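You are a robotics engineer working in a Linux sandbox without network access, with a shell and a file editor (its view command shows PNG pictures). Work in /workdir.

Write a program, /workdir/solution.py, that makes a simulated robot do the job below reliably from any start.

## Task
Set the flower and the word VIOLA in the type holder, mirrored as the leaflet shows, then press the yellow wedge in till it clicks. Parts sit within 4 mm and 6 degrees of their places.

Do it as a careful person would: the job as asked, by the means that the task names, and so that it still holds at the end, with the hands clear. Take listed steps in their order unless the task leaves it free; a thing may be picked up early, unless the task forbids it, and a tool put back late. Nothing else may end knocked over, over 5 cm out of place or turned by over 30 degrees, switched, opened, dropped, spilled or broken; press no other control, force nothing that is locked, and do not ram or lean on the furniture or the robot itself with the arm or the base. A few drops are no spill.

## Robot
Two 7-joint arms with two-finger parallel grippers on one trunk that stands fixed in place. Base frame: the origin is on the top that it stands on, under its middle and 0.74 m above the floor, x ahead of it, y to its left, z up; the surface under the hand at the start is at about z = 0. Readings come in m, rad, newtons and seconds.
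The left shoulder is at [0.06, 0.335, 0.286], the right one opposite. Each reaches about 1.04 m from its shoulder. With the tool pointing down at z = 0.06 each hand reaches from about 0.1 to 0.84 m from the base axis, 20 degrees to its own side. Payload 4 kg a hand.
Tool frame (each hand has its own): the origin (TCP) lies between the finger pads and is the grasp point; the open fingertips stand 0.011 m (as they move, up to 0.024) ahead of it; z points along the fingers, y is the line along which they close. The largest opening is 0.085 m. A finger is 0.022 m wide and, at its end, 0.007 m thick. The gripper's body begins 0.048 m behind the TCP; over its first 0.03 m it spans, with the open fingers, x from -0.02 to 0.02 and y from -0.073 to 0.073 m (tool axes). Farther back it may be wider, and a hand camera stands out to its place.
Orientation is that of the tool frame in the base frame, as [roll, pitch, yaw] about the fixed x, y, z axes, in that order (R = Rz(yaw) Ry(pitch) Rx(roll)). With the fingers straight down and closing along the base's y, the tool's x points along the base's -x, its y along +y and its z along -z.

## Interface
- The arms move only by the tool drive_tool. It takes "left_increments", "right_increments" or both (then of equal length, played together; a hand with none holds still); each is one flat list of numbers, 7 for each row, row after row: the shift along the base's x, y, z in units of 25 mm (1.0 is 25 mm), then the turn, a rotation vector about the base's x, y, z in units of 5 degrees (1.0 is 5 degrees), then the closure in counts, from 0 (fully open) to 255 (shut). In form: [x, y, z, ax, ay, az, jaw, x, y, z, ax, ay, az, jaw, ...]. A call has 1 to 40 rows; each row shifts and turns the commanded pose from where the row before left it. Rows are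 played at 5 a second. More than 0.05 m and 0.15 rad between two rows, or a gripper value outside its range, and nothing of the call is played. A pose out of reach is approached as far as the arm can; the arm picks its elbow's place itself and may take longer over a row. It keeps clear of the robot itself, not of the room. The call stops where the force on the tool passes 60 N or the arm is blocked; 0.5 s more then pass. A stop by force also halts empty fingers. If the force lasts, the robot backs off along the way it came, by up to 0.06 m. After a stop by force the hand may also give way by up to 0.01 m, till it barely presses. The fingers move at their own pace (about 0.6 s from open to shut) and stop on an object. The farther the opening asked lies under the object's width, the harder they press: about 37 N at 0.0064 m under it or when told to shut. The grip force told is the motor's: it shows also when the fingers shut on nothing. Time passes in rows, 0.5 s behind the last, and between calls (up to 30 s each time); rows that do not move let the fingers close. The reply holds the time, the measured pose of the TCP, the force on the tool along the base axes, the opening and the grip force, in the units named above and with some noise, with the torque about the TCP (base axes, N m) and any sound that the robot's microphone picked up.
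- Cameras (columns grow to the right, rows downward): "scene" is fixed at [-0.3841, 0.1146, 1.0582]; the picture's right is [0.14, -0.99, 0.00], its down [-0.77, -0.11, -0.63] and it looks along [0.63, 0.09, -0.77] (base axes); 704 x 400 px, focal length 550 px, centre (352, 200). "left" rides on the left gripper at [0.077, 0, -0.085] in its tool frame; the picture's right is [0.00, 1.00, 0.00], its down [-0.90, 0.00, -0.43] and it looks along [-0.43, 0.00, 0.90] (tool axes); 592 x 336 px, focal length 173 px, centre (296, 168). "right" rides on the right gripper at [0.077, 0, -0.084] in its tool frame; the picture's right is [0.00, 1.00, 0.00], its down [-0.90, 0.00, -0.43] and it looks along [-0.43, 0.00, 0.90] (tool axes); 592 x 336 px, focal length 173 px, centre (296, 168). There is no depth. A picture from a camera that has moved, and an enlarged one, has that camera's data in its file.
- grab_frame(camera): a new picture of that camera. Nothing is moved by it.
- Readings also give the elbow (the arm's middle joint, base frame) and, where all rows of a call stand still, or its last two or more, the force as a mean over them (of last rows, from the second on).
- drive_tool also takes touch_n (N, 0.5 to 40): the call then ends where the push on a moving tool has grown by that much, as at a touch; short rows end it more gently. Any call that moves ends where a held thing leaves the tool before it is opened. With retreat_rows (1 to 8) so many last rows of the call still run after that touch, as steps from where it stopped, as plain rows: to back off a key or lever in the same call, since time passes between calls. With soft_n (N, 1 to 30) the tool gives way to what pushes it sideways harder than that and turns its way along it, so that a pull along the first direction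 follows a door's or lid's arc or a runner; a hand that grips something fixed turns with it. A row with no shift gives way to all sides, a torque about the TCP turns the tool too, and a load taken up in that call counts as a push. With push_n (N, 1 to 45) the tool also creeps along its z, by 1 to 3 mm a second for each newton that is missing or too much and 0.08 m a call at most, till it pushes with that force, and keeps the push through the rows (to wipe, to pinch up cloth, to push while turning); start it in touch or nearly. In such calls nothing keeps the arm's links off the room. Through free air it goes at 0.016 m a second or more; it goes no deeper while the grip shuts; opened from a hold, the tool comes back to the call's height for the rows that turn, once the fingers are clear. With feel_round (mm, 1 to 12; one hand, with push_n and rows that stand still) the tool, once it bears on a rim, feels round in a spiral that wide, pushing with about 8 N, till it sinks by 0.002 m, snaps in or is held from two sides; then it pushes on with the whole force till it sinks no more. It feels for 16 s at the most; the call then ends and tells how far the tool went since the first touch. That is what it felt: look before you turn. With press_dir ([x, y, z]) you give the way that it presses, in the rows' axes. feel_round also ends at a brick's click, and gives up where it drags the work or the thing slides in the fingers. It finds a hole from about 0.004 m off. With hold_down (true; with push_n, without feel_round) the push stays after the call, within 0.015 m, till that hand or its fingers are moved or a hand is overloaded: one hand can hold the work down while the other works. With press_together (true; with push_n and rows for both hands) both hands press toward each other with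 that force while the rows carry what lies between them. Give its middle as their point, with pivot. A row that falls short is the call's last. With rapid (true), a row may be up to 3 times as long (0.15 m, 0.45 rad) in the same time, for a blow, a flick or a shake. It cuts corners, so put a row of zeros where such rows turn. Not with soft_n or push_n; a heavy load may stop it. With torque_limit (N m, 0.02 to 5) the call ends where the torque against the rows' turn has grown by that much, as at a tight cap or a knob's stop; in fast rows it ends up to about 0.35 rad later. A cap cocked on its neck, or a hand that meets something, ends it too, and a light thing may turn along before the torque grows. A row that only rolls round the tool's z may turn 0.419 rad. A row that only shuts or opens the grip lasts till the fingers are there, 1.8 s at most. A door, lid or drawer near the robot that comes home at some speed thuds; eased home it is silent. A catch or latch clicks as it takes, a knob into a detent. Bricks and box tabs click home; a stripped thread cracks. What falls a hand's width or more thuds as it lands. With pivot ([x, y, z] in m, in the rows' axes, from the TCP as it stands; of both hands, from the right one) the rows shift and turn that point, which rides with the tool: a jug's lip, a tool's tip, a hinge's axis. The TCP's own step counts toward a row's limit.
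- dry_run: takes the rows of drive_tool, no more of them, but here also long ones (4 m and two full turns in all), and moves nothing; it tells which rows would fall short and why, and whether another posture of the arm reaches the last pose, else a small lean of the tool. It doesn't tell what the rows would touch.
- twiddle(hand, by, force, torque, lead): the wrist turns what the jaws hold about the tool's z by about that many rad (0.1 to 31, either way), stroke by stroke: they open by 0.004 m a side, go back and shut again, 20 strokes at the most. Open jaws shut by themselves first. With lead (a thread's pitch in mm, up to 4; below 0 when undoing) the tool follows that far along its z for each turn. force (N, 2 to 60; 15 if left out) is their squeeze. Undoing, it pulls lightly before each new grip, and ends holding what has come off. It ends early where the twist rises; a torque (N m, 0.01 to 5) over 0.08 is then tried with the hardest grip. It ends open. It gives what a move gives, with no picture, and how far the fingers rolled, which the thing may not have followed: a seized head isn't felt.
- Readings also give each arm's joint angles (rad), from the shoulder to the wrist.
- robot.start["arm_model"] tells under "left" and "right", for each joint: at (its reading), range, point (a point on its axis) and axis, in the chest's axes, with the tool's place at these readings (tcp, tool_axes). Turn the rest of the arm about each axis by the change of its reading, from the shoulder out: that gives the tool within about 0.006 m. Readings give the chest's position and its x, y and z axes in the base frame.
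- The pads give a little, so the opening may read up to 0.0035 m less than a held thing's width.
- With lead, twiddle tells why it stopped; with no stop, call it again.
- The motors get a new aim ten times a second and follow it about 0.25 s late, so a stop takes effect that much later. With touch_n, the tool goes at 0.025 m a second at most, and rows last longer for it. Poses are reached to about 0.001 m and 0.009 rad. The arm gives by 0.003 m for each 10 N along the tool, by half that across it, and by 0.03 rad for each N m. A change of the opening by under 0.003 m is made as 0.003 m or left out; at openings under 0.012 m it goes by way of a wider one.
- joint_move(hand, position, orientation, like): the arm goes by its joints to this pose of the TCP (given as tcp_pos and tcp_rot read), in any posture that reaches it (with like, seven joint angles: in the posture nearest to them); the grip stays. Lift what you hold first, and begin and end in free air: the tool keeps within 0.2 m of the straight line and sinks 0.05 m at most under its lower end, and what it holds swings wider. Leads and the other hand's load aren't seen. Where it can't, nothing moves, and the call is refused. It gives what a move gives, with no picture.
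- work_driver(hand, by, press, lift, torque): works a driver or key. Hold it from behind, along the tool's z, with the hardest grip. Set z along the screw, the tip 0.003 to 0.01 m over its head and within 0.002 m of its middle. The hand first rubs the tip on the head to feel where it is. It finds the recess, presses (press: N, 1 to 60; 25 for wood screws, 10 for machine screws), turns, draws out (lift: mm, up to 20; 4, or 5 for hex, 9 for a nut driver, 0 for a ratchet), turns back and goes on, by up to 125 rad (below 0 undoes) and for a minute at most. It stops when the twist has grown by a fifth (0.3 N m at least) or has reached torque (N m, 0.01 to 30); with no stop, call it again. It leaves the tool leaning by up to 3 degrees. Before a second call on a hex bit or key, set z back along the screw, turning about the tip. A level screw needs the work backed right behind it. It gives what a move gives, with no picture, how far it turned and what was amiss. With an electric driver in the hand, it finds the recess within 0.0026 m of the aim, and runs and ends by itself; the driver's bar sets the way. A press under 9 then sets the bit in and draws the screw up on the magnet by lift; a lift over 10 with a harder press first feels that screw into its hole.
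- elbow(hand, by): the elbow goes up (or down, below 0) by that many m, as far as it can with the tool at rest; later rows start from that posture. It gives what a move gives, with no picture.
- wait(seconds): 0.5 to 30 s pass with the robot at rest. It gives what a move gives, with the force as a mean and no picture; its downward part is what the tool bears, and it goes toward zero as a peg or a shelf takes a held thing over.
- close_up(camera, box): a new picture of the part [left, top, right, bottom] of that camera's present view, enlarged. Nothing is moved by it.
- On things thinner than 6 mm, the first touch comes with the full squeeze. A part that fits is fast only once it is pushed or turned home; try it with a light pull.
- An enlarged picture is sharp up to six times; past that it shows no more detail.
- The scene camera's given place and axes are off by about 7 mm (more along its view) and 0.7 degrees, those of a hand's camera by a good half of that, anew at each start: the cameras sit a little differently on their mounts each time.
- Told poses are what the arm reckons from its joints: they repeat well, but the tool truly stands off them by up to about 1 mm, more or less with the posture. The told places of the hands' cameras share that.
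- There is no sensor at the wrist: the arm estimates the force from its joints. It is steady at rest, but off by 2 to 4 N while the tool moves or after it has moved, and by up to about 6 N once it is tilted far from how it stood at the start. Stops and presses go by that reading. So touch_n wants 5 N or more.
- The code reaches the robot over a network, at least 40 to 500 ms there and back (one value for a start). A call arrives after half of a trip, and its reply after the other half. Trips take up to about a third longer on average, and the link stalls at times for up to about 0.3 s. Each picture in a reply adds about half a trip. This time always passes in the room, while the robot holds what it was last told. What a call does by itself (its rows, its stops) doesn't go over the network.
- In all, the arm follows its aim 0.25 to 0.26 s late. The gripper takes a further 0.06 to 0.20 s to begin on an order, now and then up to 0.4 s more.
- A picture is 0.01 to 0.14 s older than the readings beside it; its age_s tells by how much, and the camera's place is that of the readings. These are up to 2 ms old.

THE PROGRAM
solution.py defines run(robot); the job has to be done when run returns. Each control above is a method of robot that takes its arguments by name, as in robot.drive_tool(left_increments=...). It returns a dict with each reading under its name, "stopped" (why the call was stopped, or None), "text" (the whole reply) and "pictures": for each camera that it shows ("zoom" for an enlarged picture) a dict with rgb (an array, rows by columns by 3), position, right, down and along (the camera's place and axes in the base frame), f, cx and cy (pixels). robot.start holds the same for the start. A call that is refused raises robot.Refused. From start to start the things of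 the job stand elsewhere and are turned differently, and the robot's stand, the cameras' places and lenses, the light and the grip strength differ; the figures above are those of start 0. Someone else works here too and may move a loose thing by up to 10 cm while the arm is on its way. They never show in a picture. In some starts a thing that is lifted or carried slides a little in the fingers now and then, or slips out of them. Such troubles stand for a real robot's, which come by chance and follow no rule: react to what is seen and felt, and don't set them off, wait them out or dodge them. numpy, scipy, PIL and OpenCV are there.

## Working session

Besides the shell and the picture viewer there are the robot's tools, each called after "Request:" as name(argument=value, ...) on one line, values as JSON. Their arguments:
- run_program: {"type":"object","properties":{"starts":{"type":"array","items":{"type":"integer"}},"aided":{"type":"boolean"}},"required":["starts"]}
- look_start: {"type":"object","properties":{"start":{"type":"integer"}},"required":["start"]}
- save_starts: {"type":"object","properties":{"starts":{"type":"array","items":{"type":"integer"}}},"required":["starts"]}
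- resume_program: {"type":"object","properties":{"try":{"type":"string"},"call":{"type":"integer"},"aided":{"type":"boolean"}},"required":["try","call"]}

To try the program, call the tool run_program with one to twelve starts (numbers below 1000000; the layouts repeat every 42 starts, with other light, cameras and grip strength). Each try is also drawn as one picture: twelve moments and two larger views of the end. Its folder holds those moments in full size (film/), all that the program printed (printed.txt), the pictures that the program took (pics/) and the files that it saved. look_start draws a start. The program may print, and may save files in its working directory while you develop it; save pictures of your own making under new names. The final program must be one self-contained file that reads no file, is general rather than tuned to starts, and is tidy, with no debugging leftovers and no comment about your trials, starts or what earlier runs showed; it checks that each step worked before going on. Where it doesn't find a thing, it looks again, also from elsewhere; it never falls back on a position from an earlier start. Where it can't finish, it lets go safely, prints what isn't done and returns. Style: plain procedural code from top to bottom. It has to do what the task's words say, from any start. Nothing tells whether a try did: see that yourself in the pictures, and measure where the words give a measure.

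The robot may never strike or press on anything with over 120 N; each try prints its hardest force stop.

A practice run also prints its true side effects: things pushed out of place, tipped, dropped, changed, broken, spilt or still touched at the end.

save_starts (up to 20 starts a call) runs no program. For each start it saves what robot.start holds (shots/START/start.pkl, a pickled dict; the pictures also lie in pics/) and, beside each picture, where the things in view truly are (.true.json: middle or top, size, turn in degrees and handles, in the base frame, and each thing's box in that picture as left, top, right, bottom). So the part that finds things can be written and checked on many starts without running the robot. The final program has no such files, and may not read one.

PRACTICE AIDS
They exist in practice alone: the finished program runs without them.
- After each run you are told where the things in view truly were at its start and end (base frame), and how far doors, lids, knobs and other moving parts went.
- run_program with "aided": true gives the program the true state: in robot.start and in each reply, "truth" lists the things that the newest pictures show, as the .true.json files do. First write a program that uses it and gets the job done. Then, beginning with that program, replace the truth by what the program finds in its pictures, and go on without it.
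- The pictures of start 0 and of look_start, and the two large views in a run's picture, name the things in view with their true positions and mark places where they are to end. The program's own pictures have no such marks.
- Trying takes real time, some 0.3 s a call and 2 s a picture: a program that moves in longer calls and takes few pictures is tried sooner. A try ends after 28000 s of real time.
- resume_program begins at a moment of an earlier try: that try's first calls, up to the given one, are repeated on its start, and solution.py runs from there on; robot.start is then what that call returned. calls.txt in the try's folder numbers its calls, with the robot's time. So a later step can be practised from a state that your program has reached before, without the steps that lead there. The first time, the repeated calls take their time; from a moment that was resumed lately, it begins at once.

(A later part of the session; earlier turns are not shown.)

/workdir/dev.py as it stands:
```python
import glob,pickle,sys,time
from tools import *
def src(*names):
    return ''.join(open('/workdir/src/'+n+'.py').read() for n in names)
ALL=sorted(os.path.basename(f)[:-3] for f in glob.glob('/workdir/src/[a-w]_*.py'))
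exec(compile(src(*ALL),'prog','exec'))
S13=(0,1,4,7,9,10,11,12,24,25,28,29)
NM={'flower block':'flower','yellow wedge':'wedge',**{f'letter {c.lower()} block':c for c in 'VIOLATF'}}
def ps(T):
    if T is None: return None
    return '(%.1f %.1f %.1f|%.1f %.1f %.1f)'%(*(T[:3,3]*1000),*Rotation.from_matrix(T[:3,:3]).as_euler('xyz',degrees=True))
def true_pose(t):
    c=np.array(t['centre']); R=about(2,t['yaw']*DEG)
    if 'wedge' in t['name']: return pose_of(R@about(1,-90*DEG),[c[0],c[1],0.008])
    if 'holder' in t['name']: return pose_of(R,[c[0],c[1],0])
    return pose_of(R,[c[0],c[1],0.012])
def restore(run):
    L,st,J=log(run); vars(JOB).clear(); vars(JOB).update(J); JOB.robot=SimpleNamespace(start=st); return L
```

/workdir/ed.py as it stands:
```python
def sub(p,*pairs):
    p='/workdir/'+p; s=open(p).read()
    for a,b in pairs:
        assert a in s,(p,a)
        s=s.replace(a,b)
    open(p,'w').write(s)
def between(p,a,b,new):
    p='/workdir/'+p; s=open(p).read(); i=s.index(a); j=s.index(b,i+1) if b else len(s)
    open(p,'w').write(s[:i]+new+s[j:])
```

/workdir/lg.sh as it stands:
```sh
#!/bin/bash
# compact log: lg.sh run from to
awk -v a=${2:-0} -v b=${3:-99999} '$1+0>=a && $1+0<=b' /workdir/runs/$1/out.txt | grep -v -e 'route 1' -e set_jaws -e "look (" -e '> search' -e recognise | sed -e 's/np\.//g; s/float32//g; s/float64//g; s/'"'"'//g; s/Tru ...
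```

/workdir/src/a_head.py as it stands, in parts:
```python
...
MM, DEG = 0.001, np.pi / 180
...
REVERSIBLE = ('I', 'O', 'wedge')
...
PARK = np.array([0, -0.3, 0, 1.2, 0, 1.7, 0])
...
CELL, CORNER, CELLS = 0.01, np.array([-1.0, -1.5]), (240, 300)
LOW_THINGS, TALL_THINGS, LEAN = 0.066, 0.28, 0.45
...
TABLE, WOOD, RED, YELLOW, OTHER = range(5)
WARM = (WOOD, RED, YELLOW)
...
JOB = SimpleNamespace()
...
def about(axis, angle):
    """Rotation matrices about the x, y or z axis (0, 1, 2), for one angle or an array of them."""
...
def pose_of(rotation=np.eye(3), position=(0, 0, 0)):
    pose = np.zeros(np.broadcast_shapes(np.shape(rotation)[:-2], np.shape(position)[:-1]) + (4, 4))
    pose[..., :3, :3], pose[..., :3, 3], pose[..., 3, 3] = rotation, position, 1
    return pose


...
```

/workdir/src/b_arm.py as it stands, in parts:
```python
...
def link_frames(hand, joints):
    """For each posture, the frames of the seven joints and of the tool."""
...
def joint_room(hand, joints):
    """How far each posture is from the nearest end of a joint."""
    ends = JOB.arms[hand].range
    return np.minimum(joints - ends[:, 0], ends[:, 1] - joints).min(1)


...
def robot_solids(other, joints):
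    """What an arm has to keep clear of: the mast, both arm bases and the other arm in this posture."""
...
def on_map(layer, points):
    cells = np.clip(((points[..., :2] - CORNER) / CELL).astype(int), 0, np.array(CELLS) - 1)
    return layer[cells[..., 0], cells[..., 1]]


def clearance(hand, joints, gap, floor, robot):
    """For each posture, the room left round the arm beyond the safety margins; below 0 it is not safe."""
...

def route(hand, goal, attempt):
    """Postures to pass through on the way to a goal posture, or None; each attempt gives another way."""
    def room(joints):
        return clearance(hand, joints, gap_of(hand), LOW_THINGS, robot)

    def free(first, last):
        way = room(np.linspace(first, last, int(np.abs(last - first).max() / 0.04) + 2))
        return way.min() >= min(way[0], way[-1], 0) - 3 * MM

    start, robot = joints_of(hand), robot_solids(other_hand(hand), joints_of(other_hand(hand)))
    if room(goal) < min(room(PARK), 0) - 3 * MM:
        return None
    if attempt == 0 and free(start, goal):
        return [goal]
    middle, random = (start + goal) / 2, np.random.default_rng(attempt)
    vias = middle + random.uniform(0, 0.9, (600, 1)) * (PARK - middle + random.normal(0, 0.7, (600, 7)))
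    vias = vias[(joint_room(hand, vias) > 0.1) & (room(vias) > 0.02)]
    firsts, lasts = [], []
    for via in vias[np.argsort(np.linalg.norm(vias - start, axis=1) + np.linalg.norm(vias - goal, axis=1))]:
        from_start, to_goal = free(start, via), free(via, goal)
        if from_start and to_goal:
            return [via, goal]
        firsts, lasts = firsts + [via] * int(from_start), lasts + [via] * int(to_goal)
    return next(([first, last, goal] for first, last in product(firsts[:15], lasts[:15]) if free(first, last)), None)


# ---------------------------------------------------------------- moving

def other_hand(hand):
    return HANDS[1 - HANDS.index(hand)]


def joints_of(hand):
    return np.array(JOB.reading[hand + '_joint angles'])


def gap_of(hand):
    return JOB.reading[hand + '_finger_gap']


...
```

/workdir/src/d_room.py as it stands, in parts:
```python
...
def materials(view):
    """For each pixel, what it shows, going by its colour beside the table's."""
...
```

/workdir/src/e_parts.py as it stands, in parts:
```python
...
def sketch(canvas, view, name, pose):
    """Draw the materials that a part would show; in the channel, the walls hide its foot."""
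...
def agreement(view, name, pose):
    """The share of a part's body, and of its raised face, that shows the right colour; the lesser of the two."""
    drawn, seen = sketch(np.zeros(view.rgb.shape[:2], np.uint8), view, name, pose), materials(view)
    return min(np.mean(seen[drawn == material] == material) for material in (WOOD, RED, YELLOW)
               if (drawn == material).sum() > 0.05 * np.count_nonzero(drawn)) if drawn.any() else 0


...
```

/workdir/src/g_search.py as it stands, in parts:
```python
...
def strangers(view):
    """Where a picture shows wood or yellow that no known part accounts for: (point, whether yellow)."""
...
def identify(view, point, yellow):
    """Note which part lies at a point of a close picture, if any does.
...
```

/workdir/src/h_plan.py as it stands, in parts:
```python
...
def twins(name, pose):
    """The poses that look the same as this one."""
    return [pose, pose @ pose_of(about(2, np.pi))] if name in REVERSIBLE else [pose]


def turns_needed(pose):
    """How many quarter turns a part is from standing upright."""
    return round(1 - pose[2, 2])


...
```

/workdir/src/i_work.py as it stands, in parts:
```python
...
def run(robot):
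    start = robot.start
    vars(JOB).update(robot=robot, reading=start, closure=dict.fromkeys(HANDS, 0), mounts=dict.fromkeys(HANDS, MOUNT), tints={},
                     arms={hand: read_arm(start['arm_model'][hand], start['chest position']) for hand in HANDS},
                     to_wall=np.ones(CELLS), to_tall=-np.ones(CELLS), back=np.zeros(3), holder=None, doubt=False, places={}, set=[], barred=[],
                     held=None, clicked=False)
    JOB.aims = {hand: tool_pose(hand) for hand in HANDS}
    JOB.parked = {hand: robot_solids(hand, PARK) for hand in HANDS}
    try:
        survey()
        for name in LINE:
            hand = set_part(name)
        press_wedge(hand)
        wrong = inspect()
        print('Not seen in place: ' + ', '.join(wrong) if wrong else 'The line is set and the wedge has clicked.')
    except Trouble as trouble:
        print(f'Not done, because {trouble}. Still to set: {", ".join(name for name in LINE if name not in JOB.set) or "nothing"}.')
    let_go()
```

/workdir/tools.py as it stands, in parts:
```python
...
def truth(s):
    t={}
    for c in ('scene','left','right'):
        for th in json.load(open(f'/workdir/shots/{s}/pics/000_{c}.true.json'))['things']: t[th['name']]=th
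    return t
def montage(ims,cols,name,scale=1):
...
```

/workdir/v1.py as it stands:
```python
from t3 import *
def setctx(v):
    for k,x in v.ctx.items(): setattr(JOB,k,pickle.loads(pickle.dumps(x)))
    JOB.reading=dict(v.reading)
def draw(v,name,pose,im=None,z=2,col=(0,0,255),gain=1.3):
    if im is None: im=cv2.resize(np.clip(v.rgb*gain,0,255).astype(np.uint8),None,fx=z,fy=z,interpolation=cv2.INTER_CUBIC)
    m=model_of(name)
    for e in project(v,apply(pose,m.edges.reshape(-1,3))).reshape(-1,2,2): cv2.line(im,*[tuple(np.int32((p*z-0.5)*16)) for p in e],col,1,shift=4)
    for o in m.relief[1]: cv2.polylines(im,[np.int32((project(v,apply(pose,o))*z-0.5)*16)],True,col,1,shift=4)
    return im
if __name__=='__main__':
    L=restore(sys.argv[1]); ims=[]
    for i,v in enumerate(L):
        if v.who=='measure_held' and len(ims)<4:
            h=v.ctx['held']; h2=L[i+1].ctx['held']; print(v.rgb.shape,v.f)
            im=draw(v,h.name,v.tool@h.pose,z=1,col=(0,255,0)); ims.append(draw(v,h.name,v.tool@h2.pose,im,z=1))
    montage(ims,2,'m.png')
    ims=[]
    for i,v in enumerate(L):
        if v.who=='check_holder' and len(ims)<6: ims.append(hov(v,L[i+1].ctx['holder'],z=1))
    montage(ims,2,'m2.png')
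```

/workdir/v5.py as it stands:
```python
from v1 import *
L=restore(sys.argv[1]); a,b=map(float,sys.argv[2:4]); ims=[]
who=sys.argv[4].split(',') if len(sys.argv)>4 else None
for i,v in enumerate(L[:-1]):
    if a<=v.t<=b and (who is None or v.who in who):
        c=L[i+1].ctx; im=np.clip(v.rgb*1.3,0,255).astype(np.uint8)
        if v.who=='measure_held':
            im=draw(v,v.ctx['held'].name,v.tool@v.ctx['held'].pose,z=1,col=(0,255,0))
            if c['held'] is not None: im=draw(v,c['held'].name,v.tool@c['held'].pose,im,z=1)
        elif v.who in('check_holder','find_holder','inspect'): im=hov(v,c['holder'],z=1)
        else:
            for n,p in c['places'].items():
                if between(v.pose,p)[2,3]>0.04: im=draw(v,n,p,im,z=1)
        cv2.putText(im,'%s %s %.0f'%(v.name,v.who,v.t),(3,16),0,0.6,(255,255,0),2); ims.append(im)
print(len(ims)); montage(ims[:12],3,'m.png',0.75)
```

```bash
cd /workdir && python sm.py 021 | sed -E 's/>inspect( ok\([^)]*\)){7}/>inspect7/'
```

```text
021_start14  fr0:-0.8/-0.0 Vr0:-0.6/0.0 Ir0:-0.4/0.0 Or0:-0.3/-0.0
  160:L[l 0] {['heard: thud']} SLIP notravel noseat 182:[l 0] h0.3 ok(-0.65) Ar0:-0.6/-0.33
  249:w[l 50>-40] {["left hand out of reach, approached as far as the} {["left hand out of reach, approached as far as the} {["left hand out of reach, approached as far as the} notake 271:[rx -20>-20] slid(-4.0,-0.0,0) h-0.6 308:[l -40>50] h1.6 349:[l 0] h0.8 ok(0.0) >press_wedge {['heard: snap']} >inspect7 >let_go END t393.5 cpu30
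021_start16  fr-10:-0.1/-0.0 Vl0:-0.4/-0.32 Il0:-0.3/-0.32 Ol-10:-0.1/-0.34 Ll0:-0.6/-0.33 Al0:0.1/-0.33
  213:w[r -40>50] h1.0 249:[l 0] h0.2 ok(0.0) >press_wedge {['heard: snap']} >inspect7 >let_go END t298.8 cpu23
021_start26 
  28:f[l 0] SLIP h32.6 noseat 65:[l 0] h-0.4 ok(-0.0) Vl10:-0.4/-0.0 Il0:2.4/-0.32
  165:O[lx 30>30] h0.2 201:[l 0] h-0.3 ok(-0.33) Ll0:-0.3/-0.33 Al0:-1.6/0.0
  303:w[l -40>50] h0.5 341:[l 0] h3.0 ok(0.0) >press_wedge {['heard: snap']} >inspect7 >let_go END t386.8 cpu36
021_start27 
  25:f[r -10] SLIP h32.6 noseat 73:[lx 20>20] DQ notake 96:[lx 20>20] notake 96:[lx 20>20] notake 96:[lx 20>20] notake 96:[lx 20>20] slid(-0.5,-0.0,0) h-0.1 131:[lx 50>-40] notake 149:[lx -40>50] notake 155:[lx -40>50] h1.6 190:[l -20] SLIP notravel noseat 210:[l -40>50] notake 215:[r 50>-40] notake 231:[r 50>-40] SLIP notravel nodown notravel NOFIT 289:[l -40>50] notake 295:[l -40>50] h2.1 328:[l 0] h-0.9 ok(-0.01) Vr0:-0.2/-0.33
  402:I[l 0] DQ SLIP notake 425:[l 0] slid(1.0,-0.0,6) h0.9 ok(-0.33) Or-10:-0.8/-0.35 Ll0:-0.6/-0.32 Ar10:-1.2/0.0
  580:w[r -40>50] notravel notake 580:[r 10>10] REFUSED h-0.1 611:[l -40>50] h1.0 650:[l -10] h0.7 ok(0.0) >press_wedge {['heard: snap']} >inspect7 >let_go END t698.7 cpu73
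021_start31  fr0:-0.0/0.0 Vr0:-0.7/0.0 Il0:-0.3/-0.65 Ol0:-0.7/-0.33 Ll0:-0.3/-0.66 Al0:-0.1/0.0
  262:w[lx 0>0] h0.8 291:[l -40>50] h2.0 331:[r 0] h-0.3 ok(0.0) >press_wedge {['heard: snap']} >inspect7 >let_go END t393.0 cpu25
021_start50  fr0:-0.8/0.0
  76:V[l 0] SLIP notake 99:[l 0] h-0.3 ok(-0.33) Il0:-0.7/-0.33
  162:O[r 0] SLIP notravel noseat 187:[rx -40>50] REFUSED h0.4 230:[l 0] h0.6 ok(-0.0) Ll0:-0.4/-0.0 Al0:-0.7/-0.33
  326:w[l 50>-40] h-0.2 372:[l 0] h0.8 ok(0.0) >press_wedge {['heard: snap']} >inspect7 >let_go END t415.6 cpu40
021_start56 
  27:f[l 0] notake 57:[l 0] notake 68:[l 0] h-0.4 ok(0.0) Vl10:-0.0/0.0 Ir0:-0.0/-0.32 Or0:-0.2/-0.33 Ll0:0.3/-0.33 Ar0:-0.4/-0.33
  296:w[l 50>-40] {["left hand out of reach, approached as far as the} {["left hand out of reach, approached as far as the} {["left hand out of reach, approached as far as the} notake 321:[rx -20>-20] h0.0 362:[l -40>50] h3.3 407:[l 0] h1.7 ok(0.0) >press_wedge {['heard: snap']} >inspect7 >let_go END t455.0 cpu29
021_start58  fr-10:0.6/0.0 Vl0:0.5/-0.65 Il0:0.7/-0.32 Ol-10:-0.1/-0.0 Ll0:-1.2/0.0
  217:A[l 0] notake 235:[l 10] notake 237:[l 0] h-0.1 ok(0.0)
  268:w[r -40>50] h3.9 310:[l 0] h0.8 ok(0.0) >press_wedge {['heard: snap']} >inspect7 >let_go END t366.4 cpu23
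```

View /workdir/runs/021_start27/film.png

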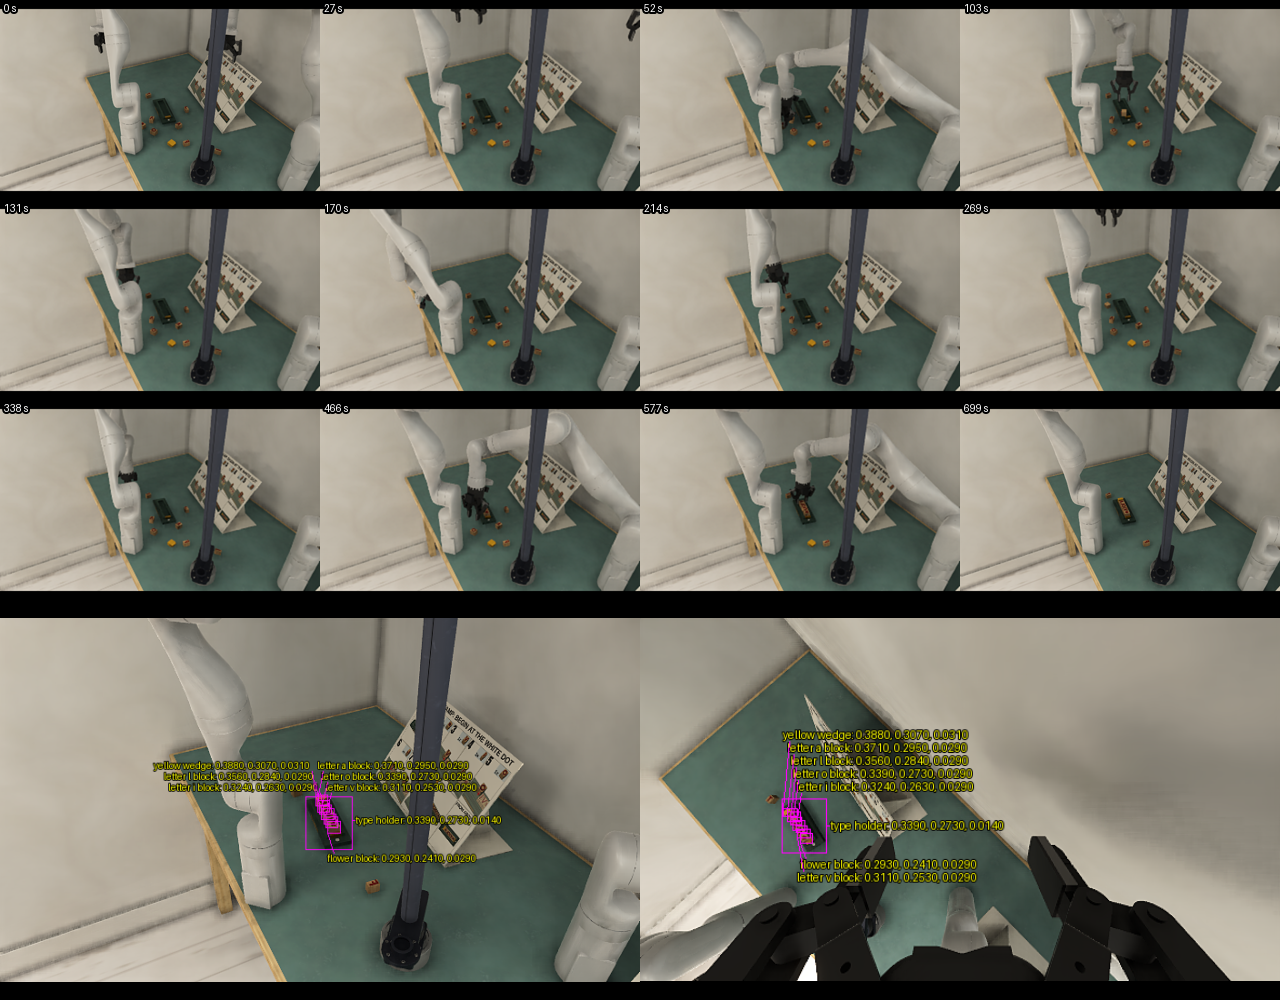

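```bash
cd /workdir && W=190 ./lg.sh 021_start27 25 330 | grep -v -E "travel \(r, True, \[0.0, -0.3|route|drive" | cut -c1-190
```

```text
  25.4 travel (r, True, [0.0, -0.1, 0.0, 1.35, 0.0, 1.9, 0.0], (313.5 -328.7 493.6|-179.8 0.4 0.1)) 
  25.4 fit_holder (True, [0.6, 10.0], (342.2 273.8 0.0|0.0 0.0 -145.7), TE(3.2 0.8|0.3) z14.0) 
  25.4 fit_holder (True, [0.6, 10.0], (342.2 273.8 0.0|0.0 0.0 -145.7), TE(3.2 0.8|0.3) z14.0) 
  25.4 identify [129.0, 167.0] True None [(wedge, (126.7 164.6 7.8|-117.2 -90.0 0.0), 0.89, TE(3.7 0.6|-0.2) z8.0)]
  25.4 identify [441.0, 399.0] False None [(T, (439.9 398.4 11.8|0.0 0.0 -129.8), 0.79, )]
  25.4 identify [382.0, 159.0] False None [(L, (382.1 159.3 11.8|-0.0 -0.0 124.6), 0.8, TE(3.1 0.3|0.6) z13.0)]
  25.4 identify [247.0, 165.0] False None [(A, (247.2 164.6 11.8|-0.0 -0.0 -126.0), 0.76, TE(4.2 0.6|-1.0) z13.0)]
  25.4 identify [192.0, 334.0] False None [(flower, (192.0 334.6 11.8|-0.0 0.0 -20.3), 0.76, TE(3.0 0.6|0.7) z13.0)]
  25.4 identify [168.0, 267.0] False None [(O, (168.2 266.6 11.8|-0.0 -0.0 164.5), 0.67, TE(3.2 0.6|-0.5) z13.0)]
  25.4 identify [248.0, 306.0] False None [(V, (247.9 306.3 11.8|0.0 -0.0 92.0), 0.64, TE(2.9 0.3|-1.0) z13.0)]
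  25.4 identify [144.0, 101.0] False None [(F, (144.5 101.3 11.8|0.0 0.0 -141.5), 0.71, )]
  25.4 identify [135.0, -43.0] False None [(I, (134.3 -42.8 11.8|0.0 0.0 -7.0), 0.62, TE(1.3 -0.8|0.0) z13.0)]
  25.4 plan (flower, right, sets, 28, -10, -10, (192.0 334.6 11.8|-0.0 0.0 -20.3), (295.9 242.2 28.0|0.0 0.0 -145.7), 2.7) 
  39.1 travel (l, True, [0.0, -0.3, 0.0, 1.2, 0.0, 1.7, 0.0], (340.9 328.9 618.1|-179.9 -31.0 0.0)) 
  46.6 travel (r, True, [1.29, 1.05, -0.0, 0.75, -0.18, 1.33, -1.6], (195.3 333.1 117.4|179.9 10.0 -20.4)) 
  46.6 identify [189.0, 334.0] False None [(flower, (189.2 334.2 11.8|-0.0 0.0 -20.9), 0.88, TE(0.2 0.2|0.1) z13.0)]
  54.6 take (flower, True) 
  54.6 travel (l, True, [0.0, -0.3, 0.0, 1.2, 0.0, 1.7, 0.0], (340.8 328.8 617.7|-179.9 -31.0 0.0)) 
  68.9 travel (r, True, [1.23, 0.77, -0.0, 1.29, 0.13, 0.94, 2.44], (292.7 239.7 134.4|179.7 10.0 -146.0)) 
  68.9 measure_held ([0.92, (0.0 0.0 -0.5|0.0 0.0 -0.0)], TE(-1.0 -0.9|0.1) z110.0) 
  68.9 fit_holder (True, [0.66, 10.0], (337.8 272.9 0.0|0.0 -0.0 -145.4), TE(-1.2 -0.1|0.6) z14.0) 
  71.3 lower 32.6 
  72.7 seat False 
  72.7 identify [296.0, 266.0] False None [(flower, (283.2 252.3 40.8|90.0 -0.0 -163.7), 1.0, TE(-0.8 -1.7|4.5) z41.0)]
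  72.7 plan (flower, left, STAGE, 27, 20, 20, (283.2 252.3 40.8|90.0 -0.0 -163.7), (300.0 450.0 13.8|90.0 0.0 -150.0), 1.9) 
  86.5    DQ [ 0.16 -0.01  0.17  0.01 -0.01 -0.    0.01]
  95.7 travel (l, True, [-0.27, 0.41, -0.52, 2.14, 0.03, 0.95, 2.59], (288.9 255.1 137.3|179.9 -19.8 -163.6)) 
  95.7 fit_holder (True, [0.46, 10.0], (337.2 273.4 0.0|0.0 0.0 -144.8), TE(-1.8 0.4|1.2) z14.0) 
  95.7 identify [289.0, 256.0] False None [(flower, (282.3 253.3 40.8|-90.0 0.0 15.2), 1.0, TE(-1.7 -0.7|-86.2) z41.0)]
  95.7 take (flower, False) cpu 2.0
  95.7 plan (flower, left, STAGE, 27, 20, 20, (282.3 253.3 40.8|-90.0 0.0 15.2), (300.0 450.0 13.8|-90.0 0.0 30.0), 1.4) 
  95.7 travel (l, True, [-0.26, 0.41, -0.52, 2.14, 0.04, 0.95, 2.61], (288.9 255.1 137.3|179.9 -19.8 -163.6)) 
  95.7 fit_holder (True, [0.46, 10.0], (337.1 273.4 0.0|0.0 0.0 -144.8), TE(-1.9 0.4|1.2) z14.0) 
  95.7 identify [289.0, 257.0] False None [(flower, (282.3 253.3 40.8|90.0 -0.0 -165.0), 1.0, TE(-1.7 -0.7|-78.8) z41.0)]
  95.7 take (flower, False) 
  95.7 plan (flower, left, STAGE, 27, 20, 20, (282.3 253.3 40.8|90.0 -0.0 -165.0), (300.0 450.0 13.8|90.0 0.0 -150.0), 1.4) 
  95.7 travel (l, True, [-0.26, 0.41, -0.52, 2.14, 0.04, 0.95, 2.61], (288.9 255.1 137.3|179.9 -19.8 -163.6)) 
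  95.7 fit_holder (True, [0.49, 10.0], (337.1 273.5 0.0|0.0 0.0 -144.7), TE(-1.9 0.5|1.3) z14.0) 
  95.7 identify [289.0, 256.0] False None [(flower, (282.3 253.3 40.8|-90.0 0.0 15.0), 1.0, TE(-1.7 -0.7|-77.1) z41.0)]
  95.7 take (flower, False) 
  95.7 plan (flower, left, STAGE, 27, 20, 20, (282.3 253.3 40.8|-90.0 0.0 15.0), (300.0 450.0 13.8|-90.0 0.0 30.0), 1.4) 
  95.7 travel (l, True, [-0.26, 0.41, -0.52, 2.14, 0.04, 0.95, 2.61], (288.9 255.1 137.3|179.9 -19.8 -163.6)) 
  95.7 fit_holder (True, [0.5, 10.0], (337.1 273.5 -0.0|0.0 0.0 -144.7), TE(-1.9 0.5|1.3) z14.0) 
  95.7 identify [289.0, 256.0] False None [(flower, (282.3 253.3 40.8|90.0 -0.0 -165.1), 1.0, TE(-1.7 -0.7|-80.3) z41.0)]
  95.7 take (flower, False) 
  95.7 plan (flower, left, STAGE, 27, 20, 20, (282.3 253.3 40.8|90.0 -0.0 -165.1), (300.0 450.0 13.8|90.0 0.0 -150.0), 1.4) 
  95.7 travel (l, True, [-0.26, 0.41, -0.52, 2.14, 0.04, 0.95, 2.61], (288.9 255.1 137.3|179.9 -19.8 -163.6)) 
  95.7 fit_holder (True, [0.48, 10.0], (337.2 273.4 -0.0|0.0 0.0 -145.1), TE(-1.8 0.4|0.9) z14.0) 
  95.7 identify [289.0, 257.0] False None [(flower, (282.3 253.3 40.8|90.0 -0.0 -165.2), 1.0, TE(-1.7 -0.7|-79.5) z41.0)]
 118.8 take (flower, True) 
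 121.6 travel (l, True, [-1.01, 0.62, -0.75, 2.01, 0.38, 1.04, 2.65], (304.4 454.6 110.2|179.7 -20.1 -150.0)) 
 121.6 measure_held ([0.96, (-0.5 -3.0 -0.0|-0.0 0.0 3.0)], TE(-0.7 -1.4|85.9) z92.0) 
 127.1 lower -0.1 
 130.6 set_down True 
 130.6 plan (flower, left, STAGE, 22, 50, -40, (300.0 450.0 13.8|90.0 0.0 -150.0), (300.0 450.0 11.8|0.0 0.0 -90.0), 3.7) 
 136.4 travel (l, True, [-1.67, 0.81, -0.6, 2.15, -0.37, 0.85, 2.48], (292.3 463.2 105.1|-180.0 -49.9 -60.1)) 
 136.4 identify [302.0, 450.0] False None []
 136.4 take (flower, False) 
 136.4 identify [302.0, 450.0] False None []
 148.6 travel (l, True, [0.0, -0.1, 0.0, 1.35, 0.0, 1.9, 0.0], (313.0 328.7 494.0|179.8 0.5 -0.2)) 
 148.6 fit_holder (True, [0.58, 10.0], (342.2 273.7 0.0|-0.0 -0.0 -145.6), TE(3.2 0.7|0.4) z14.0) 
 148.6 fit_holder (True, [0.58, 10.0], (342.2 273.7 0.0|-0.0 0.0 -145.6), TE(3.2 0.7|0.4) z14.0) 
 148.6 identify [304.0, 452.0] False None [(flower, (303.7 452.9 15.0|180.0 0.0 31.4), 0.9, TE(2.7 0.9|1.4) z14.0)]
 148.6 plan (flower, left, STAGE, 22, -40, 50, (303.7 452.9 15.0|180.0 0.0 31.4), (350.0 500.0 13.8|90.0 0.0 -150.0), 3.5) 
 155.4 travel (l, True, [0.16, 0.59, 0.0, 2.15, 0.62, 1.0, 0.37], (310.0 442.8 109.5|179.9 40.1 -58.7)) 
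 155.4 identify [302.0, 450.0] False None [(flower, (301.6 450.4 13.7|90.0 0.0 -148.8), 0.95, TE(0.6 -1.6|51.1) z14.0)]
 155.4 take (flower, False) 
 155.4 plan (flower, left, STAGE, 22, -40, 50, (301.6 450.4 13.7|90.0 0.0 -148.8), (300.0 450.0 11.8|0.0 0.0 -120.0), 3.9) 
 164.1 travel (l, True, [-1.16, 0.57, 0.0, 2.24, -0.71, 0.93, -0.34], (294.4 462.3 107.1|-179.9 40.1 121.3)) 
 164.1 identify [300.0, 453.0] False None [(flower, (300.3 452.7 13.8|90.0 0.0 -149.6), 0.86, TE(-0.7 0.7|-2.0) z14.0)]
 172.8 take (flower, True) 
 181.4 travel (l, True, [0.2, 0.81, 0.29, 1.83, 0.26, 1.28, -2.71], (311.9 443.4 105.3|179.8 -50.0 150.3)) 
 181.4 measure_held ([0.89, (0.0 -0.5 -1.0|-0.0 -0.0 -0.0)], TE(-1.2 0.3|0.2) z91.0) 
 186.8 lower 1.6 
 190.3 set_down True 
 190.3 plan (flower, left, sets, 28, -20, -20, (300.0 450.0 11.8|0.0 0.0 -120.0), (296.0 242.1 28.0|-0.0 0.0 -145.6), 2.0) 
 200.2 travel (l, True, [-0.64, 0.45, 0.0, 2.06, -0.17, 0.95, -0.29], (304.0 456.9 117.6|179.9 20.0 60.1)) 
 200.2 identify [301.0, 451.0] False None [(flower, (301.0 450.7 11.8|-0.0 -0.0 -120.2), 0.88, TE(1.0 0.7|-0.2) z13.0)]
 208.2 take (flower, True) 
 208.2    TEXT joint_move [stopped (left hand): the held thing left the tool; the commanded pose is now the measured one]
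 208.2    DQ [-0.49  0.07  0.01 -0.07  0.07  0.03  0.14]
 209.8 travel (l, False, [0.07, 0.36, 0.0, 2.16, -0.27, 0.92, -0.47], (321.9 395.5 122.9|-179.9 19.9 52.0)) 
 209.8 seat False 
 209.8 identify [312.0, 388.0] False None [(flower, (313.1 389.0 15.0|180.0 0.0 63.2), 0.95, TE(4.1 4.0|6.2) z11.0)]
 209.8 plan (flower, left, STAGE, 28, -40, 50, (313.1 389.0 15.0|180.0 0.0 63.2), (350.0 500.0 10.8|120.0 -90.0 0.0), 3.4) 
 215.4 travel (l, True, [-0.62, 0.68, 0.0, 1.91, -0.32, 1.21, -0.26], (320.1 401.8 109.9|179.6 40.0 62.9)) 
 215.4 identify [312.0, 391.0] False None [(flower, (310.5 387.5 10.7|62.7 -90.0 0.0), 0.97, TE(1.5 2.5|5.7) z11.0)]
 215.4 take (flower, False) 
 215.4 plan (flower, right, STAGE, 28, 50, -40, (310.5 387.5 10.7|62.7 -90.0 0.0), (300.0 450.0 11.8|0.0 0.0 -90.0), 4.0) 
 222.6 travel (l, True, [0.0, -0.3, 0.0, 1.2, 0.0, 1.7, 0.0], (340.7 328.4 618.1|-179.9 -31.0 -0.1)) 
 230.9 travel (r, True, [1.47, 0.88, 0.27, 1.63, -0.08, -0.2, -0.21], (303.5 374.2 104.8|-179.8 -49.8 62.4)) 
 230.9 identify [310.0, 387.0] False None [(flower, (309.8 387.4 10.8|115.5 90.0 0.0), 0.99, TE(0.8 2.4|7.5) z11.0)]
 230.9 take (flower, False) 
 230.9 plan (flower, right, STAGE, 28, 50, -40, (309.8 387.4 10.8|115.5 90.0 0.0), (400.0 500.0 11.8|0.0 0.0 60.0), 3.7) 
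 230.9 travel (l, True, [0.0, -0.3, 0.0, 1.2, 0.0, 1.7, 0.0], (341.2 328.5 617.6|-179.9 -30.9 -0.1)) 
 234.6 travel (r, True, [1.45, 0.88, 0.27, 1.64, 0.08, -0.22, -0.34], (303.1 374.3 105.5|179.8 -50.0 64.4)) 
 234.6 identify [310.0, 387.0] False None [(flower, (310.5 387.2 10.8|116.6 90.0 0.0), 0.98, TE(1.5 2.2|6.4) z11.0)]
 243.1 take (flower, True) 
 243.1 travel (l, True, [0.0, -0.3, 0.0, 1.2, 0.0, 1.7, 0.0], (341.2 328.5 617.6|-179.9 -30.9 -0.1)) 
 251.8    TEXT joint_move [stopped (right hand): the held thing left the tool; the commanded pose is now the measured one]
 255.2 travel (r, False, [1.36, 1.19, 0.45, 0.74, 2.71, -0.58, -0.0], (392.0 487.6 105.9|179.1 39.9 -120.9)) 
 255.2 set_down False 
 269.4 travel (l, True, [0.0, -0.1, 0.0, 1.35, 0.0, 1.9, 0.0], (313.4 328.8 494.2|-179.9 0.5 0.0)) 
 269.4 fit_holder (True, [0.65, 10.0], (342.6 274.2 0.0|-0.0 0.0 -145.5), TE(3.6 1.2|0.5) z14.0) 
 269.4 fit_holder (True, [0.65, 10.0], (342.6 274.2 0.0|-0.0 0.0 -145.5), TE(3.6 1.2|0.5) z14.0) 
 269.4 identify [356.0, 371.0] False None []
 273.1 travel (l, True, [0.0, -0.3, 0.0, 1.2, 0.0, 1.7, 0.0], (341.7 328.9 617.9|179.9 -31.2 0.0)) 
 273.1 travel (r, False, [0.0, -0.1, 0.0, 1.35, 0.0, 1.9, 0.0], (341.2 -328.5 618.0|179.7 -31.0 0.2)) 
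 275.8 travel (l, True, [0.7, -0.1, 0.0, 1.7, 0.0, 1.7, 0.0], (229.0 185.2 389.3|179.9 9.2 -40.4)) 
 275.8 fit_holder (True, [0.8, 10.0], (340.3 271.8 0.0|0.0 0.0 -145.4), TE(1.3 -1.2|0.6) z14.0) 
 275.8 fit_holder (True, [0.8, 10.0], (340.3 271.8 0.0|0.0 0.0 -145.4), TE(1.3 -1.2|0.6) z14.0) 
 275.8 identify [353.0, 369.0] False None []
 280.6 travel (l, True, [0.0, -0.3, 0.0, 1.2, 0.0, 1.7, 0.0], (341.1 329.0 617.7|179.9 -31.2 0.0)) 
 283.2 travel (r, True, [0.7, -0.1, 0.0, 1.7, 0.0, 1.7, 0.0], (230.2 -185.1 389.5|179.8 9.0 40.2)) 
 283.2 fit_holder (False_, [0.15, 2.0], (75.0 -20.0 0.0|0.0 0.0 144.0), TE(-264.0 -293.0|-70.0) z14.0) 
 289.0 travel (l, True, [-0.5, -0.2, 0.0, 1.7, 0.0, 1.8, 0.0], (219.3 415.9 414.3|-180.0 9.0 28.8)) 
 289.0 fit_holder (True, [0.71, 10.0], (341.9 276.2 0.0|-0.0 0.0 -145.6), TE(2.9 3.2|0.4) z14.0) 
 289.0 fit_holder (True, [0.67, 10.0], (341.5 276.0 0.0|-0.0 0.0 -145.6), TE(2.5 3.0|0.4) z14.0) 
 289.0 identify [354.0, 373.0] False None [(flower, (352.8 373.7 15.0|180.0 -0.0 151.5), 0.98, TE(0.8 3.7|88.5) z11.0)]
 289.0 plan (flower, left, STAGE, 28, -40, 50, (352.8 373.7 15.0|180.0 -0.0 151.5), (400.0 500.0 10.8|-120.0 90.0 0.0), 3.5) 
 295.3 travel (l, True, [0.12, 0.75, 0.0, 1.71, 0.25, 1.34, 0.24], (366.1 366.5 109.8|-179.8 40.0 -28.2)) 
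 295.3 identify [354.0, 368.0] False None [(flower, (352.7 369.9 10.8|148.2 -90.0 0.0), 0.8, TE(0.7 -0.1|85.2) z11.0)]
 295.3 take (flower, False) 
 295.3 plan (flower, left, STAGE, 28, -40, 50, (352.7 369.9 10.8|148.2 -90.0 0.0), (400.0 500.0 11.8|0.0 0.0 -60.0), 3.4) 
 300.0 travel (l, True, [0.15, 0.75, 0.0, 1.73, 0.27, 1.32, 0.25], (363.8 362.6 107.0|-179.9 40.1 -31.5)) 
 300.0 identify [354.0, 369.0] False None [(flower, (351.9 369.9 10.8|147.5 -90.0 0.0), 0.82, TE(-0.1 -0.1|84.5) z11.0)]
 309.7 take (flower, True) cpu 2.1
 319.4 travel (l, True, [0.29, 0.83, 0.29, 1.79, 0.55, 1.14, -2.52], (408.2 486.1 105.0|179.9 -50.1 120.2)) 
 319.4 measure_held ([0.89, (-0.0 0.0 1.0|0.0 0.0 -0.0)], TE(0.1 1.0|0.2) z92.0) 
 324.8 lower 2.1 
 328.4 set_down True 
 328.4 plan (flower, left, sets, 28, 0, 0, (400.0 500.0 11.8|0.0 0.0 -60.0), (295.3 244.3 28.0|-0.0 0.0 -145.6), 1.8) 
```

```bash
cd /workdir && python v5.py 021_start27 60 300 look_again
```

```text
14
```

View /workdir/m.png

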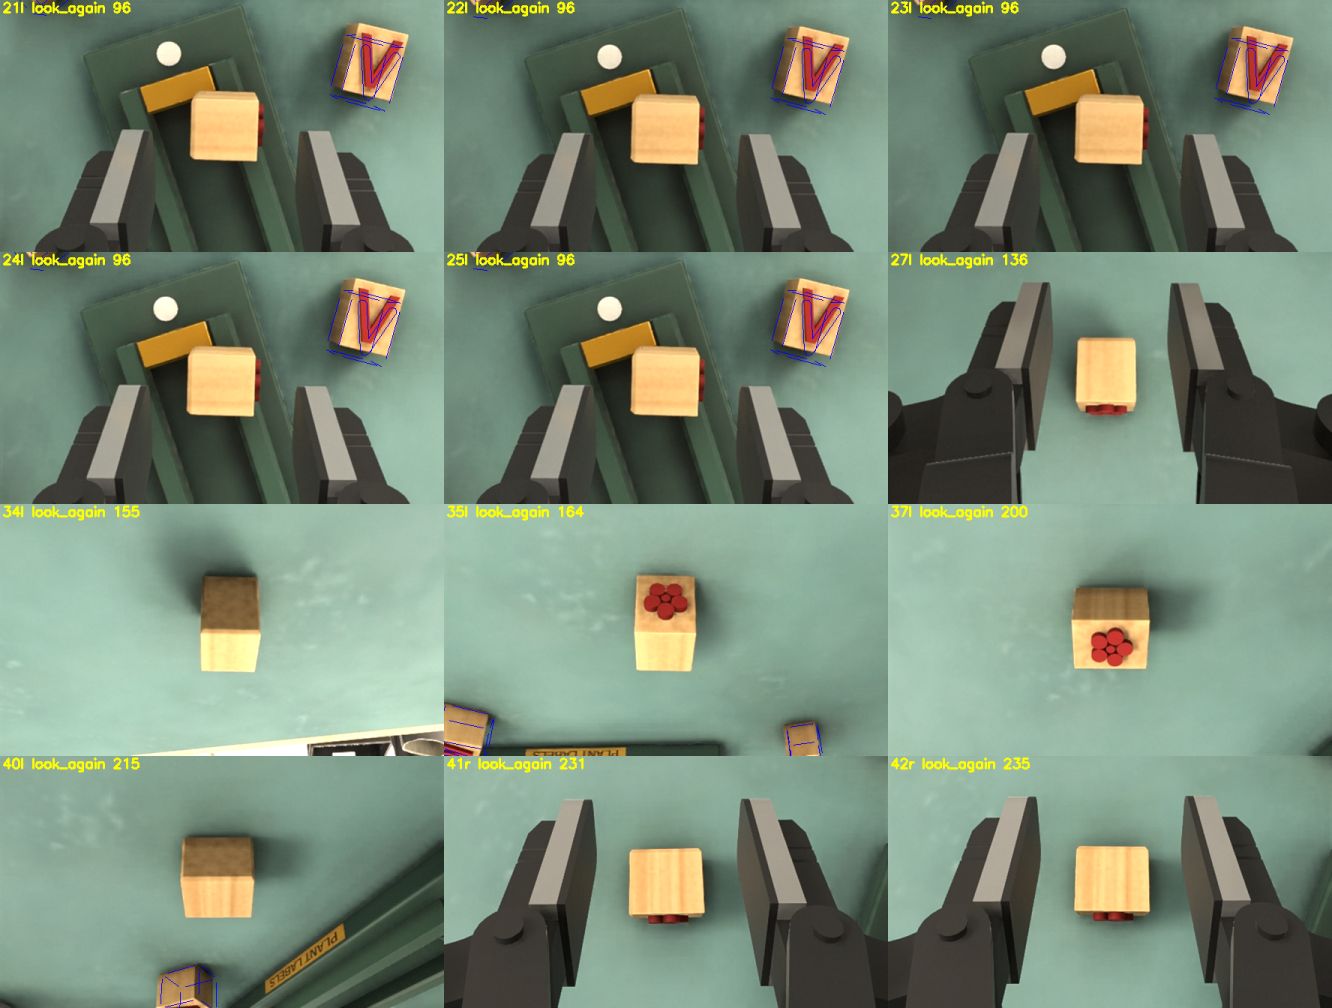

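```bash
cd /workdir && sed -n 20,26p runs/021_start27/calls.txt | cut -c1-260; cat > t25.py <<'P'
from v1 import *
L=restore('021_start27')
_r=recognise
def recognise(*a):
    r=_r(*a); v=a[0]; drawn,seen=sketch(np.zeros(v.rgb.shape[:2],np.uint8),v,r[1],r[2]),materials(v)
    print('   ',len(a[2]),r[1],ps(r[2]),round(r[0]*1e6),[(round((drawn==m).sum()/(drawn>0).sum(),2),round(np.mean(seen[drawn==m]==m),2)) for m in (WOOD,RED) if (drawn==m).any()]); return r
import dev,t3; dev.recognise=recognise
ims=[]
for i,v in enumerate(L):
    if v.who in('look_again','scan') and (136<v.t<137 or 269<v.t<290):
        setctx(v); print(v.name,v.who,v.t,ps(true_pose(v.truth['flower block'])))
        for p,y in strangers(v): identify(v,p,y)
        ims.append(v.rgb)
montage(ims,3,'m.png',0.7)
P
OMP_NUM_THREADS=1 python t25.py 2>&1 | grep -v Gimbal
```

```text
20 29.6 s close_up
21 30.4 s close_up
22 32.2 s close_up
23 33.7 s close_up
24 34.9 s close_up
25 37.6 s drive_tool
26 39.1 s joint_move
27l look_again 136.4 (301.0 452.0 12.0|0.0 0.0 -150.0)
    8 L (299.0 459.7 11.8|0.0 0.0 118.9) 91 [(np.float64(0.77), np.float64(0.56)), (np.float64(0.23), np.float64(0.36))]
    5 flower (301.8 450.2 13.8|90.0 -0.0 -148.6) 1166 [(np.float64(0.92), np.float64(0.98)), (np.float64(0.08), np.float64(0.67))]
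29l scan 136.4 (301.0 452.0 12.0|0.0 0.0 -150.0)
    8 L (298.6 460.6 11.7|0.0 0.0 115.0) 77 [(np.float64(0.77), np.float64(0.53)), (np.float64(0.23), np.float64(0.33))]
    5 flower (301.6 450.3 13.8|90.0 -0.0 -148.8) 1219 [(np.float64(0.93), np.float64(0.97)), (np.float64(0.07), np.float64(0.66))]
30l scan 136.4 (301.0 452.0 12.0|0.0 0.0 -150.0)
46l scan 269.4 (352.0 370.0 12.0|0.0 0.0 -117.0)
    8 L (357.9 368.6 11.8|0.0 -0.0 63.3) -196 [(np.float64(0.76), np.float64(0.78)), (np.float64(0.24), np.float64(0.14))]
    5 flower (354.1 371.2 10.8|31.9 90.0 0.0) 939 [(np.float64(0.95), np.float64(0.98)), (np.float64(0.05), np.float64(0.47))]
49l scan 275.8 (352.0 370.0 12.0|0.0 0.0 -117.0)
    8 L (355.1 360.7 11.7|0.0 -0.0 56.6) -87 [(np.float64(0.83), np.float64(0.69)), (np.float64(0.17), np.float64(0.23))]
    5 flower (352.8 368.9 10.8|147.8 -90.0 0.0) 1252 [(np.float64(0.94), np.float64(0.97)), (np.float64(0.06), np.float64(0.49))]
54l scan 289.0 (352.0 370.0 12.0|0.0 0.0 -117.0)
    8 I (362.5 366.8 11.7|0.0 -0.0 147.6) -294 [(np.float64(0.81), np.float64(0.71)), (np.float64(0.19), np.float64(0.08))]
    5 flower (352.8 373.7 15.0|180.0 -0.0 151.5) 870 [(np.float64(1.0), np.float64(0.98))]
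```

View /workdir/m.png

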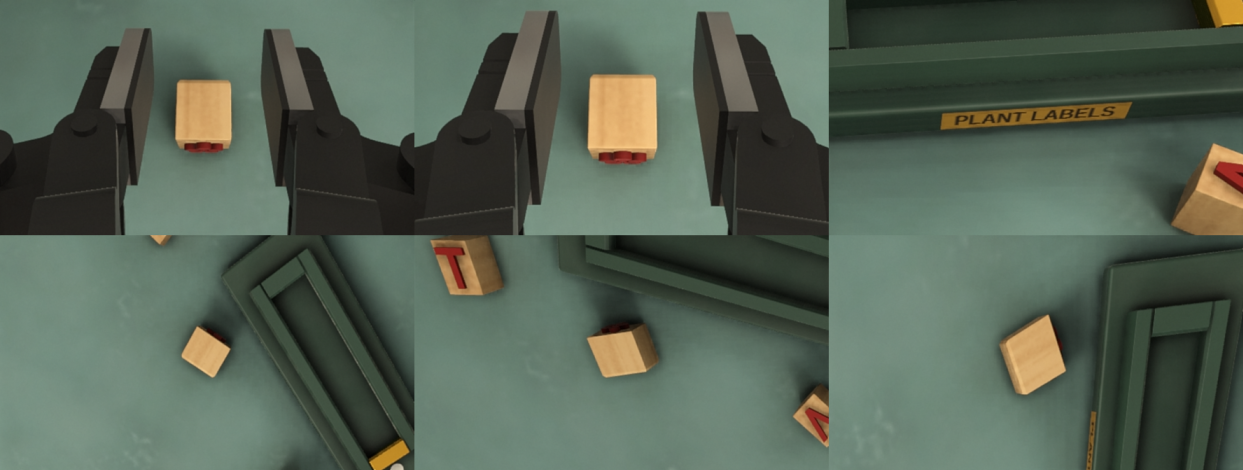

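```bash
cd /workdir && python - <<'P'
from ed import *
sub('src/e_parts.py',("""    return min(np.mean(seen[drawn == material] == material) for material in (WOOD, RED, YELLOW)
               if (drawn == material).sum() > 0.05 * np.count_nonzero(drawn)) if drawn.any() else 0
""","""    sliver = (0.15 if turns_needed(pose) else 0.05) * np.count_nonzero(drawn)
    return min((np.mean(seen[drawn == material] == material) for material in WARM if (drawn == material).sum() > sliver), default=0)
"""))
sub('src/h_plan.py',("""    \"\"\"The poses that look the same as this one.\"\"\"
    return [pose, pose @ pose_of(about(2, np.pi))] if name in REVERSIBLE else [pose]
""","""    \"\"\"The poses that look the same as this one; of a fallen block the face is not to be relied on.\"\"\"
    return [pose, pose @ pose_of(about(2, np.pi))] if name in REVERSIBLE or turns_needed(pose) else [pose]
"""))
between('src/b_arm.py','def route(','# ---------------------------------------------------------------- moving',
'''def route(hand, goal, attempt):
    """Postures to pass through on the way to a goal posture, or None; each attempt gives another way.

    The first attempts keep a held part low and well over the table, in case it slips.
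    """
    def room(joints):
        return clearance(hand, joints, gap_of(hand), LOW_THINGS, robot)

    def risk(joints):
        points = link_frames(hand, joints)[:, 7, :3, 3]
        return np.maximum(points[:, 2] / 2 - on_map(JOB.to_edge, points), points[:, 2] - 0.3)

    def free(first, last):
        way = np.linspace(first, last, int(np.abs(last - first).max() / 0.04) + 2)
        rooms = room(way)
        return rooms.min() >= min(rooms[0], rooms[-1], 0) - 3 * MM and risk(way).max() < most_risk

    start, robot = joints_of(hand), robot_solids(other_hand(hand), joints_of(other_hand(hand)))
    most_risk = max(*risk([start, goal]), -0.05) + 0.02 + 0.04 * attempt ** 2 if JOB.held else np.inf
    if room(goal) < min(room(PARK), 0) - 3 * MM:
        return None
    if attempt == 0 and free(start, goal):
        return [goal]
    middle, random = (start + goal) / 2, np.random.default_rng(attempt)
    vias = middle + random.uniform(0, 0.9, (600, 1)) * (PARK - middle + random.normal(0, 0.7, (600, 7)))
    vias = vias[(joint_room(hand, vias) > 0.1) & (room(vias) > 0.02) & (risk(vias) < most_risk)]
    firsts, lasts = [], []
    for via in vias[np.argsort(np.linalg.norm(vias - start, axis=1) + np.linalg.norm(vias - goal, axis=1))]:
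        from_start, to_goal = free(start, via), free(via, goal)
        if from_start and to_goal:
            return [via, goal]
        firsts, lasts = firsts + [via] * int(from_start), lasts + [via] * int(to_goal)
    return next(([first, last, goal] for first, last in product(firsts[:15], lasts[:15]) if free(first, last)), None)


''')
sub('src/i_work.py',("to_wall=np.ones(CELLS), to_tall","to_edge=np.ones(CELLS), to_wall=np.ones(CELLS), to_tall"))
P
cat > t26.py <<'P'
# replay carries: start posture from look_again, goal posture from measure_held
from v1 import *
import re
R=[]
for run in sorted(sum([glob.glob('runs/'+a+'*') for a in sys.argv[1:]],[])):
    run=run[5:]; L=restore(run)
    for a,b in zip(L,L[1:]):
        if a.who=='look_again' and b.who=='measure_held':
            setctx(b); h=b.hand; goal=joints_of(h); held=JOB.held; JOB.reading[h+'_joint angles']=a.reading[h+'_joint angles']; st=joints_of(h)
            out=[]
            for JOB.held in (None,held):
                t=time.time()
                for k in range(4):
                    w=route(h,goal,k)
                    if w: break
                if not w: out+=[-1,0,0,0,0]; continue
                W=[st]+w; P=np.vstack([link_frames(h,np.linspace(p,q,30))[:,7,:3,3] for p,q in zip(W,W[1:])])
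                out+=[k,len(w),P[:,2].max(),on_map(JOB.to_edge,P).min()-min(on_map(JOB.to_edge,P[[0,-1]]).min(),0.15),time.time()-t]
            R.append(out)
            if out[2]>0.27 or out[3]<-0.04 or out[5]!=0: print(run,a.name,np.round(out,2))
print(len(R))
P
(OMP_NUM_THREADS=1 python t26.py 021 020 > a.txt 2>&1 &  OMP_NUM_THREADS=1 python t26.py 018 019 > b.txt 2>&1; wait); cat a.txt b.txt
```

```text
165
153
```

```bash
cd /workdir && cat >> t26.py <<'P'
R=np.array(R); np.set_printoptions(suppress=True,linewidth=200); print(np.percentile(R,[0,10,50,90,100],axis=0).round(2))
P
OMP_NUM_THREADS=1 python t26.py 021 020 019 018; W=200 ./lg.sh 021_start14 160 182 | grep -v identify; sed -n '/^ 164.1/,/^ 181.4/p' runs/021_start27/out.txt | cut -c1-150 | grep -v recog
```

```text
318
[[ 0.    1.    0.11 -0.01  0.    0.    1.    0.11 -0.01  0.  ]
 [ 0.    1.    0.11  0.    0.    0.    1.    0.11  0.    0.  ]
 [ 0.    1.    0.13  0.12  0.    0.    1.    0.13  0.12  0.  ]
 [ 0.    1.    0.13  0.18  0.    0.    1.    0.13  0.18  0.  ]
 [ 0.    2.    0.18  0.23  0.05  0.    2.    0.18  0.23  0.04]]
 160.3 seat True 
 160.3 seen_set (O, True, [0.83, -0.0, 0.0], TE(1.4 -0.4|-0.1) z14.0) 
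 160.3 plan (L, left, sets, 28, 0, 0, (367.4 205.1 11.8|0.0 0.0 -149.9), (338.2 116.8 28.0|-0.0 -0.0 134.9), 0.9) 
 162.3 route 2 
 169.3 travel (r, True, [0.0, -0.3, 0.0, 1.2, 0.0, 1.7, 0.0], (341.6 -328.6 618.7|180.0 -31.3 -0.1)) 
 174.0 travel (l, True, [0.37, 0.36, 0.0, 2.15, -0.0, 0.63, -0.9], (370.2 207.4 115.1|179.8 -0.1 29.9)) 
 178.1 drive (l, z35.8, err, [-0.3, -0.2, -0.2], F, [1.4, -0.2, 0.8], gap, 0.0376, , {touch_n: 7}) 
 180.4    TEXT drive_tool [heard: thud]
 181.6 take (L, True) 
 181.6 travel (r, True, [0.0, -0.3, 0.0, 1.2, 0.0, 1.7, 0.0], (341.9 -328.5 618.5|180.0 -31.2 -0.1)) 
 181.6    TEXT joint_move [stopped (left hand): the held thing left the tool; the commanded pose is now the measured one]
 181.6    DQ [-0.27  0.    0.01  0.08 -0.01 -0.08 -1.02]
 164.1 travel ('l', True, [-1.16, 0.57, 0.0, 2.24, -0.71, 0.93, -0.34], '(294.4 462.3 107.1|-179.9 40.1 121.3)') 
 164.1 look ('35l', 'look_again') 
 164.1 identify [300.0, 453.0] False None [('flower', '(300.3 452.7 13.8|90.0 0.0 -149.6)', 0.86, 'TE(-0.7 0.7|-2.0) z14.0')]
 167.0 drive ('l', 'z60.2', 'err', [-0.0, 0.1, -0.1], 'F', [-1.8, -0.7, 2.6], 'gap', 0.0314, '', {}) 
 169.1 drive ('l', 'z27.2', 'err', [0.3, 0.4, 0.4], 'F', [-0.8, -1.3, 3.4], 'gap', 0.0314, '', {'touch_n': 7}) 
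 170.4 set_jaws ('l', 0, 0.0221, 29.9) 
 171.5 drive ('l', 'z60.2', 'err', [-0.0, 0.4, -0.3], 'F', [-1.9, -2.3, 3.7], 'gap', 0.0221, '', {}) 
 172.8 drive ('l', 'z107.2', 'err', [-0.5, 0.0, -0.3], 'F', [-2.4, -2.1, 3.3], 'gap', 0.0221, '', {}) 
 172.8 take ('flower', np.True_) 
 172.8 travel ('r', True, [0.0, -0.3, 0.0, 1.2, 0.0, 1.7, 0.0], '(341.2 -328.7 617.9|179.7 -31.2 0.4)') 
 172.8 route 2 
 181.4 travel ('l', True, [0.2, 0.81, 0.29, 1.83, 0.26, 1.28, -2.71], '(311.9 443.4 105.3|179.8 -50.0 150.3)') 
```

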